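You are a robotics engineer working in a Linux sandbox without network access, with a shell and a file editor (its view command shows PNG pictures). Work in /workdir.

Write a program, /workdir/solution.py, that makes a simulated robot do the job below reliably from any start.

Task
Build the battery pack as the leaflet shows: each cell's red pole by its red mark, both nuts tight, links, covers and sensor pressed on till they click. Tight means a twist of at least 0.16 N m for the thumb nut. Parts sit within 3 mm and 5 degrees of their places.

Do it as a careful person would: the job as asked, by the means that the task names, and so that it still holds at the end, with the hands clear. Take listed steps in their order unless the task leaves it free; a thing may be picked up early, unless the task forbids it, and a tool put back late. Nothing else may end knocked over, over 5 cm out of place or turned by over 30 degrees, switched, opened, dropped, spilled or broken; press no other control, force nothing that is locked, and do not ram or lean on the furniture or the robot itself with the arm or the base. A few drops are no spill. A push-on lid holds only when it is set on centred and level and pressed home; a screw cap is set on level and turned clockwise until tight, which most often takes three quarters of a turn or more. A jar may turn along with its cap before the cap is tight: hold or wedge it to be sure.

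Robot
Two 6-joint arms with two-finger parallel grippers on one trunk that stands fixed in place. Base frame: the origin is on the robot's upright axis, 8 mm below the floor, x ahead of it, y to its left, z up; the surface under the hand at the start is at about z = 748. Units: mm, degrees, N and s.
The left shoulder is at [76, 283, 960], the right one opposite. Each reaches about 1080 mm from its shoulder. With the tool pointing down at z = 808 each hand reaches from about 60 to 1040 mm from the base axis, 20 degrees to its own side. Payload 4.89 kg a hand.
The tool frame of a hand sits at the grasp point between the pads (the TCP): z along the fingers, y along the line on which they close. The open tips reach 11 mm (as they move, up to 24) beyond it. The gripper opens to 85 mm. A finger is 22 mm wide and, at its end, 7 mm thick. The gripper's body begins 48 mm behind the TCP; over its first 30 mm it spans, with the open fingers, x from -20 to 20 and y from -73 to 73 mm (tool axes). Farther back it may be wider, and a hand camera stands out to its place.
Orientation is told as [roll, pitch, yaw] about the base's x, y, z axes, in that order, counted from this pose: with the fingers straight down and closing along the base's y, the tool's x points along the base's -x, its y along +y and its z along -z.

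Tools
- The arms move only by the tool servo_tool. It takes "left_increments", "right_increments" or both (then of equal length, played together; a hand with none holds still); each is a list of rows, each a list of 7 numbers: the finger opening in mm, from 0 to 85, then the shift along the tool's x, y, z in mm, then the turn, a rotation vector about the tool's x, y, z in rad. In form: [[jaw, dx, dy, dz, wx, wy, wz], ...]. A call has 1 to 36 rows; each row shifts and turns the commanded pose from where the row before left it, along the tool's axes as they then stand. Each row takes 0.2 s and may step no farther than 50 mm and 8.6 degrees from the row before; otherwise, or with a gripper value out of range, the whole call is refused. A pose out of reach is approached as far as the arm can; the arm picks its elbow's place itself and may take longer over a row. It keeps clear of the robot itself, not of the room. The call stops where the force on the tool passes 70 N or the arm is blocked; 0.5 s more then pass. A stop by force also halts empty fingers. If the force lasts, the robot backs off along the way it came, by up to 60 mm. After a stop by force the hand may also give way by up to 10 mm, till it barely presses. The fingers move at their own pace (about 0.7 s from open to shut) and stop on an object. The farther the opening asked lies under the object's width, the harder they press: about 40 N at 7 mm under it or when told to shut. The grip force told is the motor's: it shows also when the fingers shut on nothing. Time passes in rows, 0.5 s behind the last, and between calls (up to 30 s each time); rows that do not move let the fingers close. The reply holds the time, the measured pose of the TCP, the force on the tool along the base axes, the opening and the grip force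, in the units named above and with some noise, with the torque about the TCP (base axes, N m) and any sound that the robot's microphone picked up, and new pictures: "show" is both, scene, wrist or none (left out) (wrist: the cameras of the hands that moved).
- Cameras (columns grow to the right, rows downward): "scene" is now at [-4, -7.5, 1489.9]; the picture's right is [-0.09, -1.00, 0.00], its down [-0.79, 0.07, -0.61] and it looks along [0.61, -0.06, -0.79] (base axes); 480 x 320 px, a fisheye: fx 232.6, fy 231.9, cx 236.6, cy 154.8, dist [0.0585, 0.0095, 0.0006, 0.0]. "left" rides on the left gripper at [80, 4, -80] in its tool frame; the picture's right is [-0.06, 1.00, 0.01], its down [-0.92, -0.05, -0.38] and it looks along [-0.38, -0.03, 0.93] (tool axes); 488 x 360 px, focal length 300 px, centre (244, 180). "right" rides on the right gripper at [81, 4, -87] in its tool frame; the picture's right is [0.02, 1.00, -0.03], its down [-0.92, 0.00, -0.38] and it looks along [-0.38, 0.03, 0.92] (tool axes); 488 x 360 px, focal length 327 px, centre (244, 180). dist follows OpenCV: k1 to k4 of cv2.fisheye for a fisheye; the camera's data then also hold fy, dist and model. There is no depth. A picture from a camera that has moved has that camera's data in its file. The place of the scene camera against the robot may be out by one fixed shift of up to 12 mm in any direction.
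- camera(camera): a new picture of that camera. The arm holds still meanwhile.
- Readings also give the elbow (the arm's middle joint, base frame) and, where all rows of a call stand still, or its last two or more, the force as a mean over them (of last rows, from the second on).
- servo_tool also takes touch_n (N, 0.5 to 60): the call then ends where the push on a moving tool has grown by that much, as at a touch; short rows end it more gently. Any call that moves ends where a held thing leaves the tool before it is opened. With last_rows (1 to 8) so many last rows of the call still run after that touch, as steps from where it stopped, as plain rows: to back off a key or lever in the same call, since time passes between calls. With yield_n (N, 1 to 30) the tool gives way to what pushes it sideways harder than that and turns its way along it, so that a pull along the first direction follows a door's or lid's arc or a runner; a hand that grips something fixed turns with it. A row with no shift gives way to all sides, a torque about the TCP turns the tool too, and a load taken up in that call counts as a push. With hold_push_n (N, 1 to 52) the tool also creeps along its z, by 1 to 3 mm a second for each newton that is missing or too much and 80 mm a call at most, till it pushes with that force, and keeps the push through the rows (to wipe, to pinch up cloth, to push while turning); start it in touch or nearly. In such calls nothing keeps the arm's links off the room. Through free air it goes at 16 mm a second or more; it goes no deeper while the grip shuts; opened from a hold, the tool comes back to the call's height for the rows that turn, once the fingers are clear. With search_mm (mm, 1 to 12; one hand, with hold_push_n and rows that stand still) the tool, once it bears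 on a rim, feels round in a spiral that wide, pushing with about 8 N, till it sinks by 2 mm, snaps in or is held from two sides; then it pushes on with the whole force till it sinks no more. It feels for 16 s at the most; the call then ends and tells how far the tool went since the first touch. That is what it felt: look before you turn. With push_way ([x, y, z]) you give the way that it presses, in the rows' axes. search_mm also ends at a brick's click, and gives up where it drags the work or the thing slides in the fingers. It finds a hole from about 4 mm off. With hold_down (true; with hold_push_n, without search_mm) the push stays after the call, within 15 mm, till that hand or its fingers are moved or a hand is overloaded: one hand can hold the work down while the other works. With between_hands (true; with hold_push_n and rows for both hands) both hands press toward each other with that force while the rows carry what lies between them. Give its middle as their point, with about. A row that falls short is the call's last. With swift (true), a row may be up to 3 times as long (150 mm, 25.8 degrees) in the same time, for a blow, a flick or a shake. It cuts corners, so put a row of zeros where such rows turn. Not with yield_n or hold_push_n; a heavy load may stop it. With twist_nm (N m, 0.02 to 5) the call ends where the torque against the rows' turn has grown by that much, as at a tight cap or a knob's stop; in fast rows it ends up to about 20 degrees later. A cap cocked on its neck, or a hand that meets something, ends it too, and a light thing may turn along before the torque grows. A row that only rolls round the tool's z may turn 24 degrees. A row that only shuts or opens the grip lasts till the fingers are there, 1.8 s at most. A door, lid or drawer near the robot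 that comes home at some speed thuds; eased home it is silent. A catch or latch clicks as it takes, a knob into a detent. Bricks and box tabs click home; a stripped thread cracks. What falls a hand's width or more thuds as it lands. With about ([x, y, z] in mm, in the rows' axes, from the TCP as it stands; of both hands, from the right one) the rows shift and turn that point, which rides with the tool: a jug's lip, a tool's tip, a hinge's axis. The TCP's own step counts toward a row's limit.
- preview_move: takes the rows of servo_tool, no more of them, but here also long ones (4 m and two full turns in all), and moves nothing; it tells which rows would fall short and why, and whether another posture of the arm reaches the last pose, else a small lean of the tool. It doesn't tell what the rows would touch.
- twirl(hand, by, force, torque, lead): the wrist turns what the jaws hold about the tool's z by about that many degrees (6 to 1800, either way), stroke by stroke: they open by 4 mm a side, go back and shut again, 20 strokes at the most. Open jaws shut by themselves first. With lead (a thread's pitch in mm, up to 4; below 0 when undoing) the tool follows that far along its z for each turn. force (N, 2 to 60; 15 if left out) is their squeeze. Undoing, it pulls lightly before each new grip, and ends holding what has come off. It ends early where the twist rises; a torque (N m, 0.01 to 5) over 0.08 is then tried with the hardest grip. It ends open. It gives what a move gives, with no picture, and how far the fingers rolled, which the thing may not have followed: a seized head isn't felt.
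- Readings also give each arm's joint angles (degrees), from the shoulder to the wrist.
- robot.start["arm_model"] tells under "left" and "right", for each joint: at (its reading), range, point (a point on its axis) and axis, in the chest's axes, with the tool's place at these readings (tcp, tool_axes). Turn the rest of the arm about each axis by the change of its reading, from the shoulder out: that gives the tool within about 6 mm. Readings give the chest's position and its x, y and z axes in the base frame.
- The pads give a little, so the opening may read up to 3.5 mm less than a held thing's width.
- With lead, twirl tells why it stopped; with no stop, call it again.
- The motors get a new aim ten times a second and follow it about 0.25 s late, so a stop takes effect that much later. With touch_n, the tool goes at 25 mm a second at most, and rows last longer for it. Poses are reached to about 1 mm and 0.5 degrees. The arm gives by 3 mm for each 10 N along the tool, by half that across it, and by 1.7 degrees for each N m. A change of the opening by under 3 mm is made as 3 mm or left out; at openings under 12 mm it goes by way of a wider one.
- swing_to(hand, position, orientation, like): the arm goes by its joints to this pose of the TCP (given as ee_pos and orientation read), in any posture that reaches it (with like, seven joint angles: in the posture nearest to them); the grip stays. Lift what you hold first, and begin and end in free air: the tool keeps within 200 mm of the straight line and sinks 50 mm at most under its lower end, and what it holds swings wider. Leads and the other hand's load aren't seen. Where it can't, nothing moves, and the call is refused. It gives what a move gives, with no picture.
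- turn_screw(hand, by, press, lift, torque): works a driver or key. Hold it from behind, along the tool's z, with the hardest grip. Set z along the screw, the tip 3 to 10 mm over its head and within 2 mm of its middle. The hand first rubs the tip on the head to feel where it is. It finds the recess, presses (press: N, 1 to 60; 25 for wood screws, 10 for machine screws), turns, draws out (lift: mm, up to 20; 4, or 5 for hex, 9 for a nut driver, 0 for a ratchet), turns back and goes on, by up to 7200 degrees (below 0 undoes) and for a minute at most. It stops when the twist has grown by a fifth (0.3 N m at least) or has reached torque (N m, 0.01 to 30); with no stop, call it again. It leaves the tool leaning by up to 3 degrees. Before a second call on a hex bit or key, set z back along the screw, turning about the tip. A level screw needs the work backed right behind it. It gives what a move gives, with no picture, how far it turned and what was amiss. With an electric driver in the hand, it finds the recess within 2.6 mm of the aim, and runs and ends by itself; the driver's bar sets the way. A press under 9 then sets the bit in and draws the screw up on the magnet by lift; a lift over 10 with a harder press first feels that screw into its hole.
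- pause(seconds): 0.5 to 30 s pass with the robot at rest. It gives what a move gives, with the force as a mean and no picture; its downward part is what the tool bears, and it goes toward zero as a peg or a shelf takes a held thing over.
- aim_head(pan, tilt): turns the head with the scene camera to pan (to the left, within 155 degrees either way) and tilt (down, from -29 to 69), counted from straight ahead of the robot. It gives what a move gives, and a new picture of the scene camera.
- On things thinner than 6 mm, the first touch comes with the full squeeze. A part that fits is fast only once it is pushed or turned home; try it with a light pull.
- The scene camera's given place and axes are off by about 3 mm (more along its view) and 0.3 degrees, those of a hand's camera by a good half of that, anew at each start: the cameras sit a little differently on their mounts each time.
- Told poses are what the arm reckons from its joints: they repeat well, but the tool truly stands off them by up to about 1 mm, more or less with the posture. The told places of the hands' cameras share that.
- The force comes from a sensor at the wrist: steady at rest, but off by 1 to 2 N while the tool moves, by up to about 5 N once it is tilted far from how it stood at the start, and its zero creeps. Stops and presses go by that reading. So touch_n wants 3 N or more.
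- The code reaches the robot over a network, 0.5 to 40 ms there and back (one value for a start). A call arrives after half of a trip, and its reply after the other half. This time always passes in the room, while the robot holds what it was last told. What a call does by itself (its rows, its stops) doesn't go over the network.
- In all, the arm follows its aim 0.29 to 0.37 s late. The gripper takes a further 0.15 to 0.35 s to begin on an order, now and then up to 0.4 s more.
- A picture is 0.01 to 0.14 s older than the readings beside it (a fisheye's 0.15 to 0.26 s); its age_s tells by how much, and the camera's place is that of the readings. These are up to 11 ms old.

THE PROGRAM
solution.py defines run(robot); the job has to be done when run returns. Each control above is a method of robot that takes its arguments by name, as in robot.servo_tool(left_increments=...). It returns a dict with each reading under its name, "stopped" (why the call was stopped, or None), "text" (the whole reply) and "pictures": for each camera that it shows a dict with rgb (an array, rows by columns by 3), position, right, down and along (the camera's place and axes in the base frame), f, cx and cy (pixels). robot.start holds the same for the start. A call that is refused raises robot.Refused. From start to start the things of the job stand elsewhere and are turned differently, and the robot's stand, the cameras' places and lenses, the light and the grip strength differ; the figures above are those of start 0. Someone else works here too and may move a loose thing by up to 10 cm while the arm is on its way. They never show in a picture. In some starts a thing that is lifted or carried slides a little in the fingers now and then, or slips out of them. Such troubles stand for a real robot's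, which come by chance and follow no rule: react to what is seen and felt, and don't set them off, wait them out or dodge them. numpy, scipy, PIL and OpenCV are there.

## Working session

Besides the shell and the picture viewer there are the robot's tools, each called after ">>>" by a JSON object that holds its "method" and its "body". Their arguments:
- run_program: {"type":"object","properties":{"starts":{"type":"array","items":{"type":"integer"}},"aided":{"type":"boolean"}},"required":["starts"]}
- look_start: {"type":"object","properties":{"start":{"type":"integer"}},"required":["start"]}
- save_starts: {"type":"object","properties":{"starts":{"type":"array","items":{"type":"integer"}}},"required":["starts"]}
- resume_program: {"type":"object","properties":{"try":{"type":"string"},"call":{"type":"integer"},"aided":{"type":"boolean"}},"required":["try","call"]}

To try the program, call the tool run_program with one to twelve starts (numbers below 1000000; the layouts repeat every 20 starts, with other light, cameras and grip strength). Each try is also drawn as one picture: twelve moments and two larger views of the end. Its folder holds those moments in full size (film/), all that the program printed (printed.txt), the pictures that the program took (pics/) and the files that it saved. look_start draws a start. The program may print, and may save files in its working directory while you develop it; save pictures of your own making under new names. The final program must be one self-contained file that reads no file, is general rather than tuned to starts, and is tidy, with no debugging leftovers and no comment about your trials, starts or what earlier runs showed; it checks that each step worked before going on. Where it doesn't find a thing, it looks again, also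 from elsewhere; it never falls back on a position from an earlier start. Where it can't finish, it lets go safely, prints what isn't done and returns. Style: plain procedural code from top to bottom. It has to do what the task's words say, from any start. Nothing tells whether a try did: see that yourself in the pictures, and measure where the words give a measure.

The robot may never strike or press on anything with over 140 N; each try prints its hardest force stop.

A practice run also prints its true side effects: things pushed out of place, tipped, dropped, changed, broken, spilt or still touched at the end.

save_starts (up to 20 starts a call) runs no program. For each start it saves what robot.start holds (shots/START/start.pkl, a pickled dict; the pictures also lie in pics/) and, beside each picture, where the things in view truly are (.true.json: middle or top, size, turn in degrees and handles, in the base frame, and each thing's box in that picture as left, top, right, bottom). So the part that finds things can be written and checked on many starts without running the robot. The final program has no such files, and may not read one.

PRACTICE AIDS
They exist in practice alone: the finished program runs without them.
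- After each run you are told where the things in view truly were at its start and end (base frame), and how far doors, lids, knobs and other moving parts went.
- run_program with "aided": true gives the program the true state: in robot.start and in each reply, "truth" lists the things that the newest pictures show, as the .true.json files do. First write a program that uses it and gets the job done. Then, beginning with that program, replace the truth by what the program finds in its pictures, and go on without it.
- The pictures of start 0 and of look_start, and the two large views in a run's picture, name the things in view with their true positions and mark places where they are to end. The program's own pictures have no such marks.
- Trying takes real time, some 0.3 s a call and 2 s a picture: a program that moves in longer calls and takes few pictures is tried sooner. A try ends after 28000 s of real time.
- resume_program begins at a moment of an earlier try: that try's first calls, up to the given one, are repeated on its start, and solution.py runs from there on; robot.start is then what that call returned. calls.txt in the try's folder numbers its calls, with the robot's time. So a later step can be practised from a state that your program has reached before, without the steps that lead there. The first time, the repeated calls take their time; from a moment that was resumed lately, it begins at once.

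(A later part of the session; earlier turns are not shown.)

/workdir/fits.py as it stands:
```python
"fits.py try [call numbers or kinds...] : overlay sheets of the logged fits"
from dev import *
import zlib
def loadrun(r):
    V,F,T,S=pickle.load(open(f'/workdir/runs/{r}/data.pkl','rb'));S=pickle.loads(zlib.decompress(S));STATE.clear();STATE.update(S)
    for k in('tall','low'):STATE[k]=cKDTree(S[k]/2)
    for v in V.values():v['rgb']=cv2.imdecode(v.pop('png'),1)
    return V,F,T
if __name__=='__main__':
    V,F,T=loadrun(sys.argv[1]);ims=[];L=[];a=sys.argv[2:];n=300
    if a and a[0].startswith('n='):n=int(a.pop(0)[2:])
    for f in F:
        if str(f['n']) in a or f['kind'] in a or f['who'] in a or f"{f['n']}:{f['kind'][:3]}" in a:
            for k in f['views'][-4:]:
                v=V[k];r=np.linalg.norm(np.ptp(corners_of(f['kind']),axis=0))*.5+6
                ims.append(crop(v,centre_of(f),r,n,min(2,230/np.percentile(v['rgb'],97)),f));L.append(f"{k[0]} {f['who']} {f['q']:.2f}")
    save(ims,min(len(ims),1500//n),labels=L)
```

```bash
cd /workdir && ls && wc -l src/* && cat exp5.py && cat build.py
```

```text
build.py
dev.py
dev_run1.py
dev_survey.py
e.py
ed.py
ev.sh
exp1.py
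exp2.py
exp3.py
exp4.py
exp5.py
exp6.py
fake.py
fits.py
geo.py
harness.py
holds.pkl
holds.py
lg.sh
lib0.py
m1.pkl
m1.py
m2.py
meas.py
mock.py
mont.py
pics
raw.py
room.py
runs
sheet.py
shots
solution.py
src
src_v1
src_v2
src_v3
src_v4
st.py
start0
t1.py
t10.py
t11.py
t12.py
t13.py
t14.py
t15.py
t16.py
t17.py
t18.py
t19.py
t2.py
t20.py
t21.py
t22.py
t3.py
t4.py
t5.py
t6.py
t7.py
t8.py
t9.py
tr.py
tt.py
v
vs.py
vw.py
why.py
  211 src/10_motion.py
   82 src/20_view.py
  196 src/30_shapes.py
  197 src/40_fit.py
  155 src/50_find.py
  131 src/55_room.py
  147 src/60_travel.py
   77 src/65_survey.py
  247 src/70_plan.py
  303 src/80_handle.py
   23 src/85_search.py
  153 src/90_main.py
 1922 total
_run=run;_advance=advance
def advance(step,base):
    snapshot(step['kind']);return _advance(step,base)
_print=print
def print(*a,**k):
    if 'file' not in k:log('PRINT',*a);a=(f'[{CALLS[0]}]',*[str(x)[:150] for x in a])
    _print(*a,**k)
def run(robot):
    robot=Spy(robot)
    try:
        if RESUME:restore(robot,*RESUME);build();wind_up()
        else:_run(robot)
    except Trouble as e: print(e)
    finally: finish()
import sys,glob,base64
# build.py [exp.py [try call]]
s=''.join(open(f).read() for f in sorted(glob.glob('/workdir/src/*.py')))
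if len(sys.argv)>1:
    r='None' if len(sys.argv)<4 else repr((base64.b64encode(open(f'/workdir/runs/{sys.argv[2]}/state{sys.argv[3]}.bin','rb').read()).decode(),int(sys.argv[3])))
    s+=open('/workdir/harness.py').read()+f'RESUME={r}\n'+open(sys.argv[1]).read()
else: s=s.rstrip()+'\n'
compile(s,'solution.py','exec');open('/workdir/solution.py','w').write(s)
```

```bash
cd /workdir && cat src/90_main* && cat t18.py
```

```text
# ---------------------------------------------------------------- the job

def leaflet_steps():
    """The parts in the leaflet's order, each with the thing that takes it and its seat there."""
    steps = [("barrier", "case", (x, 0, RIB), 0) for x in (-PITCH, 0, PITCH)]
    steps += [("cell", "case", (BAYS[bay], 0, FLOOR), 180 * (bay % 2)) for bay in (0, 2, 1, 3)]
    steps += [("frame", "case", (0, 0, DECK), 0)]
    steps += [("nut", "frame", (x, 0, LID - DECK), 0) for x in (-STUD, STUD)]
    steps += [(kind, "frame", (x, y, LID - DECK), 0) for kind, x, y in (
        ("link", -PITCH, ROW), ("link", PITCH, ROW), ("link", 0, -ROW),
        ("sensor", 0, ROW), ("red cover", BAYS[3], -ROW), ("black cover", BAYS[0], -ROW))]
    return [{"kind": kind, "base": base, "seat": shift(*np.multiply(place, STATE["scale"])) @ spin(z=yaw),
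             "part": None, "tight": False, "done": False}
            for kind, base, place, yaw in steps]


def in_seat(part, seat, height):
    """Whether the part stands square over its seat, and less than this high above it."""
    kind, local = part["kind"], inverse(seat) @ part["pose"]
    offset = apply(local, middle_of(kind)) - middle_of(kind)
    upright = abs(local[2, 2]) if kind == "barrier" else local[2, 2]
    along = 1 if kind in ROUND else abs(local[0, 0]) if kind in ("barrier", "link") else local[0, 0]
    return np.hypot(*offset[:2]) < 3 and -4 < offset[2] < height and min(upright, along) > 0.99


def next_part(kind, base):
    """The loose part of this kind that lies nearest, unless no hand got at it."""
    loose = [part for part in STATE["parts"] if part["kind"] == kind and not part.get("fitted")]
    return min(loose, key=lambda part: (part.get("awkward", 0), np.linalg.norm(centre_of(part) - centre_of(base))),
               default={"kind": kind, "pose": STATE["case"]["pose"], "sure": False, "lost": True})


def carry(step, base):
    """Takes the step's part to its seat or a move nearer to it; gives the hand if it now holds the part in its seat."""
    part = step["part"]
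    for STATE["margin"] in TALL_MARGINS[:1 + 6 * part.get("awkward", 0)]:
        plan = make_plan(part, base, step["seat"])
        if plan["cost"] < IMPOSSIBLE:
            break
    STATE["margin"] = TALL_MARGINS[0]
    if plan["cost"] >= IMPOSSIBLE:
        part["awkward"], step["part"] = part.get("awkward", 0) + 1, None
        raise Trouble("no hand gets at it")
    hand = plan["hand"]
    if "base" in plan:
        seat = inverse(plan["base"]["pose"]) @ plan["goal"]
        measure_base(hand, plan["base"])
    take(part, plan)
    if in_seat(part, base["pose"] @ step["seat"], entered_below(part["kind"])):
        return hand
    lift(hand, 30)
    if "base" in plan:
        insert(hand, plan["base"], seat)
    else:
        set_down(hand, plan["goal"])
        part["moves"] = part.get("moves", 0) + 1
    return hand if plan.get("base") is base else let_go(hand)


def advance(step, base):
    """Does the next thing that a step needs; tells whether its part is now in for good."""
    kind = step["kind"]
    part = step["part"] = step["part"] or next_part(kind, base)
    enough = SEEN if part["sure"] else CLEAR
    if part.pop("lost", False) or inspect(part) <= enough:
        find_again(part)
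    seat = base["pose"] @ step["seat"]
    if STATE["clicked"] or (kind in LAID_IN or step["tight"]) and in_seat(part, seat, 2.5):
        return True
    if kind != "nut" and in_seat(part, seat, entered_below(kind)):
        press_home(part, [12] if kind in LAID_IN else [30, 45, 59])
        return STATE["clicked"]
    hand = carry(step, base)
    if not hand:
        return False
    seat = base["pose"] @ step["seat"]
    if kind == "nut":
        step["tight"] = tighten(hand, seat)
    elif kind not in LAID_IN:
        bear_down(hand, [14, 28, 42, 56])
    let_go(hand)
    part["pose"], on_edge = fit_edges(kind, seat, [STATE[hand]["view"]], (0.5, 0.5, 2, 0, 0, 0.3), all_but(part), reaches=(3, 2))
    return STATE["clicked"] or (kind in LAID_IN or step["tight"]) and on_edge > 0.45 and in_seat(part, seat, 2.0)


def free_hands():
    """After some trouble: puts back what a hand still holds, or else lets go where it is, and gets clear."""
    for hand in HANDS:
        side, part = STATE[hand], STATE[hand]["load"]
        if not part:
            continue
        stay(hand, 4)
        if side["opening"] < 1.5:
            below = [place for place in side["places"] if np.linalg.norm((side["pose"] @ side["hold"] - place)[:2, 3]) < 10]
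            part["pose"] = below[0] if below else moved_to(part["pose"], [*side["pose"][:2, 3], STATE["table"]])
            part.update(lost=not below, sure=part["kind"] in LAID_IN)
            side["load"] = None
            go(hand, raised(side["aim"], 60), 12)
        elif grip_fits(hand) and not STATE["clicked"] and not side.pop("putting back", False):
            side["putting back"] = True
            lift(hand, 45)
            set_down(hand, side["places"][0])
            let_go(hand)
        else:
            go(hand, raised(side["aim"], -200), 5, touch_n=3)
            let_go(hand)
            part["sure"] = False
        side.pop("putting back", None)


def build():
    """Works through the leaflet; a step that fails is tried afresh from what is then seen."""
    for step in STATE["steps"]:
        base = next(part for part in STATE["parts"] if part["kind"] == step["base"])
        STATE.update(clicked=False, failed=[], searches=0)
        for _ in range(14):
            if not step["done"] and STATE["searches"] < 3:
                try:
                    free_hands()
                    step["done"] = advance(step, base)
                except Trouble as trouble:
                    print(f"{step['kind']}: {trouble}")
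        if not step["done"]:
            return
        step["part"].update(fitted=True, pose=base["pose"] @ step["seat"])


def wind_up():
    """Puts down what is still held, takes the hands clear and tells how far the job has got."""
    for _ in range(3):
        try:
            free_hands()
            take_turn(None)
            break
        except Trouble as trouble:
            print(trouble)
    missing = [step["kind"] for step in STATE["steps"] if not step["done"]]
    print("not done: " + ", ".join(missing) if missing else "the pack is built")


def run(robot):
    try:
        begin(robot)
        take_stock()
        for hand in HANDS[::-1]:
            calibrate(hand)
        STATE["steps"] = leaflet_steps()
        build()
    except Trouble as trouble:
        print(trouble)
    wind_up()


"take_stock on the logged surveys of runs"
import dev
from fits import *
import fits
from multiprocessing import Pool
def job(r):
    cv2.setNumThreads(1);t=time.time()
    if r.isdigit():V,T=load2(int(r));vs=[v for v in V if v['tag']=='survey']
    else:V,F,T=loadrun(r);vs=[V[k] for k in F[0]['views']];T=sum((x[1] for x in T if x[0]<=F[0]['n']),[])
    for h in HANDS:STATE[h]['mount_error']=np.eye(4)
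    STATE.update(scale=1.,table=745.);dev.survey=lambda o=0:vs;STATE['tall']=STATE['low']=cKDTree(np.zeros((0,3)));o=[];orig=dev.__dict__.setdefault('np0',dev.new_parts)
    def np_(kind,*a):
        R=orig(kind,*a);n=KIT[kind];o.append(f"{kind[:3]} {R[n-1]['score']:.1f}/{R[n]['score'] if len(R)>n else 0:.1f}" if len(R)>=n else kind+' MISSING');return R
    dev.new_parts=np_;take_stock()
    print(r,round(time.time()-t),'WRONG',[(p['kind'],int(d)) for p in STATE['parts'][1:] if p['kind'] in NAME and (d:=min(np.linalg.norm((centre_of(p)-t['centre'])[:2]) for t in T if t['name']==NAME[p['kind']]))>7],*o,flush=True)
Pool(2).map(job,sys.argv[1:])
```

```bash
cd /workdir && export OMP_NUM_THREADS=1 OPENBLAS_NUM_THREADS=1 && ls runs | tail -26 | tr '\n' ' ' && time python t18.py $(ls runs | grep -E '^03[34]')
```

```text
031_start6 031_start8 032_start20 032_start29 032_start31 032_start34 032_start36 032_start37 032_start38 032_start39 033_start22 033_start23 033_start24 033_start27 033_start28 033_start30 033_start32 033_start35 034_start101 034_start103 034_start105 034_start106 034_start108 034_start109 034_start110 034_start113 033_start24 56 WRONG [] cel 1.5/0.6 bar 2.2/1.4 fra 1.8/0.9 lin 2.2/1.4 nut 1.8/0.0 hol 2.6/2.0 sen 2.0/1.1 red 2.0/0.6 bla 2.0/1.3
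033_start22 58 WRONG [] cel 1.9/0.6 bar 2.2/1.5 fra 1.9/0.9 lin 2.1/1.2 nut 2.4/0.0 hol 2.9/2.0 sen 2.6/0.0 red 2.4/0.0 bla 2.4/1.5
033_start27 58 WRONG [] cel 1.5/0.8 bar 2.2/1.6 fra 2.0/0.9 lin 2.2/0.0 nut 2.3/0.0 hol 2.8/2.1 sen 1.9/0.9 red 2.5/0.0 bla 2.3/1.6
033_start23 58 WRONG [] cel 1.8/0.6 bar 1.8/1.5 fra 1.9/1.0 lin 2.5/1.5 nut 2.4/0.0 hol 2.8/2.0 sen 2.3/0.0 red 2.4/0.0 bla 2.4/1.3
033_start28 52 WRONG [] cel 1.9/0.6 bar 2.3/1.4 fra 1.5/0.9 lin 2.2/1.5 nut 2.1/0.0 hol 2.9/1.7 sen 2.4/0.6 red 1.7/1.0 bla 2.3/1.4
033_start32 59 WRONG [] cel 1.5/0.7 bar 2.0/1.5 fra 2.0/1.0 lin 2.2/1.1 nut 2.4/0.0 hol 2.8/2.1 sen 2.4/1.4 red 2.5/0.6 bla 2.3/1.7
033_start30 54 WRONG [] cel 1.6/0.8 bar 2.3/1.5 fra 1.9/1.1 lin 2.4/1.4 nut 2.4/0.0 hol 2.6/2.1 sen 2.0/0.0 red 2.3/0.5 bla 2.1/1.4
033_start35 56 WRONG [] cel 1.6/0.7 bar 2.2/1.6 fra 2.0/1.0 lin 2.3/1.3 nut 2.4/0.0 hol 2.9/1.9 sen 2.1/1.3 red 2.3/0.3 bla 2.4/1.4
034_start101 53 WRONG [] cel 1.4/0.7 bar 2.1/1.5 fra 2.0/1.1 lin 2.2/1.7 nut 2.5/0.0 hol 2.8/2.0 sen 2.0/0.0 red 1.9/0.7 bla 2.2/1.5
034_start105 54 WRONG [] cel 2.0/0.8 bar 2.3/2.0 fra 2.0/0.9 lin 2.2/1.4 nut 2.4/0.0 hol 2.9/2.2 sen 2.5/0.0 red 2.3/0.0 bla 2.4/1.4
034_start103 55 WRONG [('link', 14)] cel 1.6/0.7 bar 2.4/1.4 fra 1.8/1.0 lin 1.5/1.5 nut 2.2/0.4 hol 2.6/1.7 sen 2.4/0.0 red 2.4/0.0 bla 2.3/1.3
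034_start106 58 WRONG [] cel 1.5/0.7 bar 2.2/1.4 fra 2.0/1.0 lin 2.5/1.5 nut 2.4/0.0 hol 2.2/1.9 sen 1.9/0.9 red 1.6/1.5 bla 2.2/1.5
034_start108 49 WRONG [('sensor', 7)] cel 1.9/0.6 bar 1.9/1.6 fra 1.6/0.9 lin 1.5/0.9 nut 1.5/0.0 hol 2.5/1.8 sen 1.4/0.0 red 2.4/1.1 bla 2.1/1.4
034_start110 57 WRONG [] cel 1.7/0.7 bar 2.1/1.6 fra 1.8/1.0 lin 2.2/0.0 nut 1.8/0.0 hol 2.7/2.0 sen 1.2/0.0 red 1.8/0.5 bla 2.1/1.3
034_start109 54 WRONG [] cel 1.8/0.6 bar 2.2/1.6 fra 1.9/0.9 lin 2.2/1.2 nut 2.2/0.0 hol 2.7/1.1 sen 1.8/0.9 red 2.0/0.0 bla 2.3/1.6
034_start113 55 WRONG [('link', 10)] cel 1.7/0.6 bar 2.5/1.9 fra 1.9/1.0 lin 1.6/1.4 nut 2.1/0.0 hol 2.7/2.1 sen 2.5/0.0 red 2.3/0.7 bla 2.4/1.5
real	7m35.229s
user	14m37.338s
sys	0m2.997s
```

```bash
cd /workdir && cat src/80_handle.py src/85_search.py
```

```text
# ---------------------------------------------------------------- taking and putting

SEEN, CLEAR = 0.35, 0.6
NUT_TORQUE = 0.28
ENTRY = {"barrier": 35, "cell": 74, "frame": 16.4, "nut": 7, "link": 10.3, "sensor": 7, "red cover": 10.3, "black cover": 10.3}


def go(hand, goal, pace=20.0, **options):
    """A straight move that ends at rest."""
    return play({hand: straight(STATE[hand]["aim"], goal, pace) + [goal] * 2}, **options)


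def go_exactly(hand, goal):
    """Steers by the measured pose till the hand is as near as its steps allow."""
    side = STATE[hand]
    for _ in range(4):
        if go(hand, goal, 6)["stopped"]:
            raise Trouble(f"the {hand} hand met something")
        if np.linalg.norm((side["pose"] - goal)[:2, 3]) < 0.45 and apart(side["pose"], goal)[1] < 0.4:
            break
        trim_aim(hand)


def stay(hand, rows=2, **options):
    return play({hand: [STATE[hand]["aim"]] * rows}, **options)


def set_jaws(hand, opening):
    STATE[hand]["jaw"] = float(np.clip(opening, 0, 85))
    stay(hand)


def look_at(point, distance, ways):
    """Pictures of a point, by the hand that is better placed for it."""
    views = []
    for hand in sorted(HANDS, key=lambda hand: bother(hand, point)):
        if len(views) < min(2, len(ways)):
            views += look_round(hand, point, distance, ways)
    if not views:
        raise Trouble("no camera gets a view of the place")
    return views


def inspect(part):
    """Looks closely at a part, from more sides when in doubt; gives the share of its outline that was seen."""
    kind, guess, views = part["kind"], dict(part), []
    way = heading(resting_frame(part)[0][:, 0]) + 45 * (kind in LAID_IN)
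    distance, slant = (200, 32) if kind in LAID_IN else (170, 45)
    for turn in (0, 90, 45):
        middle = centre_of(guess)
        views = views[-2:] + look_at(middle, distance, [(way + turn, slant), (way + turn + 180, slant)])
        pose, on_edge, lead = (*where_expected(part, views), 1) if part["sure"] else (part["pose"], -1, 0)
        colours = [close_likeness(kind, other, views) for other in (pose, *turned_over(kind, pose))]
        if colours[0] < max(colours) - 0.25:
            on_edge = -1
        if on_edge < CLEAR:
            other = how_it_lies(kind, middle, views, all_but(part))
            pose, on_edge, lead = other if other[1] > on_edge + 0.1 else (pose, on_edge, lead)
        guess["pose"] = pose
        in_view = np.linalg.norm(centre_of(guess) - middle) < 30
        if on_edge < 0.15 or in_view and (turn or on_edge > CLEAR and lead > 0.2):
            break
    if on_edge > SEEN:
        part.update(pose=pose, sure=True)
    return on_edge


def grip_fits(hand):
    side = STATE[hand]
    return max(0.5, side["width"] - 4.5) < side["opening"] < side["span"] + 2.5


def check_grip(hand):
    if not grip_fits(hand):
        raise Trouble(f"the fingers stand {STATE[hand]['opening']:.1f} mm apart, which does not fit the part")


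def take(part, plan):
    """Brings the fingers round the part, after a last look, and shuts them."""
    hand, kind = plan["hand"], part["kind"]
    side, grip = STATE[hand], inverse(part["pose"]) @ plan["pose"]
    depth = tip_reach(plan["width"]) - apply(inverse(grip), corners_of(kind))[:, 2].min()
    thickness = resting_frame(part)[1][2]
    flat = thickness < 4 and centre_of(part)[2] < STATE["table"] + 4.5
    take_turn(hand)
    ready_fingers(hand, plan["width"] + 7 if flat else plan["opening"])
    travel(hand, plan["pose"] @ shift(z=-depth - 20), show="wrist")
    pose, on_edge = fit_edges(kind, part["pose"], [side["view"]], (0.5, 0.5, 0.1, 0, 0, 0.3), all_but(part), reaches=(3.5, 2))
    STATE["failed"].append(plan["pose"])
    if len(outline_points(kind, part["pose"], side["view"], all_but(part))[0]) < 10:
        pose = part["pose"]
    elif on_edge < 0.25:
        raise Trouble("it is not where it was")
    part["pose"] = pose
    go(hand, raised(pose @ grip, -2.5 * flat), 4 - 2 * flat, touch_n=4)
    if side["pose"][2, 3] - (pose @ grip)[2, 3] > np.clip(thickness / 3, 2, 3.5):
        go(hand, side["aim"] @ shift(z=-30))
        raise Trouble("the fingers met something on their way to it")
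    set_jaws(hand, plan["width"] - 3 if plan["on_socket"] else 0)
    miss = change_of(inverse(side["pose"]) @ pose @ grip)
    side.update(load=part, hold=stepped(miss * (1, 0, 1, 0, 1, 0)) @ plan["hold"], width=plan["width"], span=plan["span"],
                places=[pose, plan["goal"]])
    check_grip(hand)
    STATE["failed"].pop()


def lift(hand, height):
    side = STATE[hand]
    stopped = go(hand, raised(side["aim"], height), 5, touch_n=9 if side["load"]["kind"] in LAID_IN else 5)["stopped"]
    check_grip(hand)
    if stopped:
        STATE["failed"].append(side["pose"])
        let_go(hand)
        raise Trouble("it does not come free")


def measure_hold(hand):
    """Finds in the newest picture how far the part has slid down between the fingers; tells whether it is seen there."""
    side = STATE[hand]
    part, pose, fits = side["load"], side["pose"] @ side["hold"], []
    check_grip(hand)
    tools = side["pose"], side["places"][0] @ inverse(side["hold"])
    stands_out = part["kind"] not in ("sensor", "red cover")
    for pitch in {10 * round(heading(-tool[2, 2::-2]) / 10) for tool in tools}:
        pads = side["pose"] @ shift(z=15) @ spin(y=pitch)
        for slide, doubt in ((0, 0.7), (0, 3), (3, 3), (6, 3), (9, 3), (12, 3)):
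            fitted, on_edge = fit_edges(part["kind"], shift(*pads[:3, 2] * slide) @ pose, [side["view"]],
                                        (0.4, 0.5, doubt, 0.1, 0.6, 0.3), axes=pads, reaches=(3 + doubt, 3, 2), coloured=stands_out)
            fits.append((on_edge - 0.16 * ramp(apart(fitted, pose)[0], 3, 3), fitted))
    on_edge, fitted = max(fits, key=lambda fit: fit[0])
    part["pose"] = fitted if on_edge > 0.2 else pose
    side["hold"] = inverse(side["pose"]) @ part["pose"]
    return on_edge > 0.2


def move_base(base, pose):
    """Notes where a base truly stands, with all that is fitted to it."""
    change = pose @ inverse(base["pose"])
    for part in STATE["parts"]:
        if part is base or part.get("fitted") and base.get("fitted"):
            part["pose"] = change @ part["pose"]


def measure_base(hand, base):
    """Looks at the thing that is to take a part, and round about if it has gone."""
    for _ in range(3):
        middle, way = centre_of(base), heading(base["pose"][:, 0])
        views = look_round(hand, middle, 240 if base is STATE["case"] else 200, [(way + 20, 24), (way + 200, 24)])
        pose, on_edge = where_expected(base, views) if views else (None, 0)
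        if on_edge > 0.4:
            return move_base(base, pose)
        views = look_at(middle, 400, [(way + turn, 25) for turn in range(45, 360, 90)])
        spots = level_grid(middle - 120, middle + 121, 10, 0).reshape(-1, 3)
        poses = np.concatenate([turned_copies([base["pose"]], middle_of(base["kind"]), spot, 12) for spot in spots])
        move_base(base, best_pose(base["kind"], poses, views, (6, 6, 0, 0, 0, 6), 10)[0])
    raise Trouble(f"the {base['kind']} is not to be seen")


def gap_left(hand, goal):
    """How far the held part is above its goal."""
    return (STATE[hand]["pose"] @ STATE[hand]["hold"])[2, 3] - goal[2, 3]


def entered_below(kind):
    """The height over its seat under which a part is known to have found the way in."""
    return ENTRY[kind] * STATE["scale"] * (1.3 if kind == "nut" else 0.55)


def insert(hand, base, seat):
    """Lowers the held part into its seat on the base, feeling for the way in if it meets the rim."""
    side = STATE[hand]
    kind = side["load"]["kind"]
    entry = ENTRY[kind] * STATE["scale"]
    travel(hand, raised(base["pose"] @ seat, max(entry, 15) + 20) @ inverse(side["hold"]), show="wrist")
    if not measure_hold(hand):
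        raise Trouble("it sits askew in the fingers")
    if kind not in ("cell", "frame"):
        pose, on_edge = fit_edges(base["kind"], base["pose"], [side["view"]], (0.5, 0.5, 0.1, 0, 0, 0.3), all_but(base), reaches=(3, 2))
        move_base(base, pose if on_edge > 0.65 else base["pose"])
    goal = base["pose"] @ seat
    for aside, search in ((0, 2), (0.8, 3), (-0.8, 4)):
        home = goal @ shift(x=aside) @ inverse(side["hold"])
        go_exactly(hand, raised(home, entry + 5))
        for feeling in (False, True):
            if feeling:
                stay(hand, 4, hold_push_n=10, search_mm=search, push_way=(-side["aim"][2, :3]).tolist())
                home = raised(side["pose"], -gap_left(hand, goal))
            go(hand, raised(home, -5), 1.5, touch_n=4)
            check_grip(hand)
            if gap_left(hand, goal) > entered_below(kind):
                stay(hand, show="wrist")
                measure_hold(hand)
            if gap_left(hand, goal) < entered_below(kind) or STATE["clicked"]:
                return
    side["load"]["misfit"] = bool(SHAPES[kind].get("sockets"))
    raise Trouble("it does not go into its seat")


def set_down(hand, goal):
    """Lowers the held part onto the table."""
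    side = STATE[hand]
    travel(hand, raised(goal, 30) @ inverse(side["hold"]), show="wrist")
    measure_hold(hand)
    home = goal @ inverse(side["hold"])
    if not go(hand, raised(home, 7), 4, touch_n=4)["stopped"]:
        go(hand, raised(home, -5), 1, touch_n=3)
    if side["load"]["kind"] == "frame" and abs(goal[2, 0]) > 0.5:
        lay_flat(hand)


def lay_flat(hand):
    """Lowers the held end of a part that stands aslant on its other end, so that it pivots between the fingers."""
    side, part = STATE[hand], STATE[hand]["load"]
    pose, pads = side["pose"] @ side["hold"], apply(side["aim"], (0, 0, 16))
    foot = np.mean(sorted(apply(pose, corners_of(part["kind"])), key=lambda corner: corner[2])[:2], 0)
    fall = unit(np.cross(UP, pads - foot)) * (87 - angle_between(UP, pads - foot))
    rise = unit(np.cross(UP, side["aim"][:3, 2])) * angle_between(-UP, side["aim"][:3, 2])
    path = np.array([shift(*foot + apply(spin(*fall * share), pads - foot)) @ spin(*rise * share) @ shift(*-pads) @ side["aim"]
                     for share in np.linspace(0, 1, 72)])
    blocked = strain(hand, path, side["width"], [part], 5) >= IMPOSSIBLE
    play({hand: [side["aim"], *path[np.cumsum(blocked) == 0]]}, touch_n=20)
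    side["hold"], part["sure"] = inverse(side["pose"]) @ shift(*foot) @ spin(*fall) @ shift(*-foot) @ pose, False


def let_go(hand):
    side = STATE[hand]
    side["load"]["pose"] = side["pose"] @ side["hold"]
    set_jaws(hand, side["span"] + 8)
    side["load"] = None
    go(hand, side["aim"] @ shift(z=-55), 12, show="wrist")


def bear_down(hand, forces):
    """Presses down harder and harder till the click comes."""
    for force in forces:
        if not STATE["clicked"]:
            go(hand, raised(STATE[hand]["pose"], -4 - 0.55 * force), 1.2, touch_n=force)


def press_home(part, forces):
    """Presses on the part with the shut fingers."""
    top = apply(part["pose"], 2 * middle_of(part["kind"]))
    frame = moved_to(STATE["case"]["pose"], top + tip_reach(0) * UP)
    poses = [frame @ spin(z=yaw) @ DOWNWARD for yaw in range(0, 360, 180 if part["kind"] == "link" else 90)]
    costs = np.array([strain(hand, poses, 0, [part], 3) + bother(hand, top)
                      + [0.02 * apart(pose, STATE[hand]["aim"])[1] for pose in poses] for hand in HANDS])
    hand, pose = HANDS[costs.min(1).argmin()], poses[costs.min(0).argmin()]
    take_turn(hand)
    ready_fingers(hand, 0)
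    travel(hand, raised(pose, 25))
    go(hand, raised(pose, -3), 1.5, touch_n=4)
    bear_down(hand, forces)
    go(hand, raised(pose, 50), 12)


def roll_to(hand, roll, pace, **options):
    """Turns the hand about the tool's axis; tells whether the twist rose."""
    start = STATE[hand]["aim"]
    turn = roll - posture(hand, start)["roll"]
    path = [start @ spin(z=angle) for angle in np.linspace(0, turn, int(abs(turn) / pace) + 2)[1:]]
    return "torque" in (play({hand: path}, **options)["stopped"] or "")


def turn_tight(hand):
    """Turns the seated nut slowly with the hardest grip, pressing down so that the pack stays; tells whether it is tight."""
    side = STATE[hand]
    set_jaws(hand, side["width"] + 6)
    unloaded = side["twist"]
    set_jaws(hand, 0)
    check_grip(hand)
    stay(hand, 10, hold_push_n=15)
    missing = float(np.clip(NUT_TORQUE - (unloaded - side["twist"]), 0.15, 0.5))
    tight = roll_to(hand, posture(hand, side["aim"])["roll"] + 20, 0.6, twist_nm=missing, hold_push_n=15)
    tight = tight or unloaded - side["twist"] > 0.75 * NUT_TORQUE
    stay(hand, 6, hold_push_n=2)
    return tight


def tighten(hand, seat):
    """Runs the held nut down its stud stroke by stroke, then turns it tight slowly while pressing the pack down."""
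    side = STATE[hand]
    centred = moved_to(seat @ DOWNWARD, [*seat[:2, 3], side["pose"][2, 3]])
    rolls, now = np.arange(-150, 131, 10), posture(hand, side["pose"])["roll"]
    blocked = rolls[strain(hand, [with_roll(hand, centred, roll) for roll in rolls], 34, [side["load"]], 4) > 30]
    first = max([-150, *blocked[blocked < now - 5] + 15])
    last = min([first + 210, 130, *blocked[blocked > now + 5] - 35])
    lowest, turned = (seat @ inverse(side["hold"]))[2, 3], 0
    for _ in range(40):
        now = posture(hand, side["aim"])["roll"]
        set_jaws(hand, side["width"] - 5 if turned < 2400 else 0)
        if roll_to(hand, max(last, now + 20), 6, twist_nm=0.09, hold_push_n=4) and turn_tight(hand):
            return True
        check_grip(hand)
        turned += posture(hand, side["aim"])["roll"] - now
        if turned > 3600:
            break
        set_jaws(hand, side["width"] + 10)
        roll_to(hand, first, 22)
        go(hand, with_roll(hand, moved_to(centred, [*seat[:2, 3], max(lowest, side["pose"][2, 3])]), first))
        trim_aim(hand)
    return False


# ---------------------------------------------------------------- looking again

def find_again(part):
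    """Looks for a part that is not where it was: near by, in a wider circle, then on the whole table."""
    kind, middle, repeats, checked = part["kind"], np.r_[centre_of(part)[:2], STATE["table"] + 30], STATE["searches"], []
    STATE["parts"] = all_but(part)
    try:
        for reach, enough in ((170, CLEAR), (320, 0.48), (900, SEEN)):
            ways = [(azimuth + reach + 30 * repeats, 25 + 8 * repeats) for azimuth in range(0, 360, 90)]
            views = look_at(middle, 200 + reach, ways) if reach < 900 else survey(20 + 20 * repeats)
            low, high = np.maximum(middle[:2] - reach, WORK_AREA[0]), np.minimum(middle[:2] + reach, WORK_AREA[1])
            for found in [None, *new_parts(kind, views, low, high, fallen=True)[:3]]:
                if found and found["score"] > 0.5 and all(np.linalg.norm(centre_of(found) - centre_of(other)) > 15 for other in checked):
                    found["score"] = inspect(found)
                    checked.append(found)
                if any(other["score"] > enough for other in checked):
                    return part.update(max(checked, key=lambda other: other["score"]))
    finally:
        STATE["parts"].append(part)
    STATE["searches"] += 1
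    raise Trouble("it is not to be seen")
```

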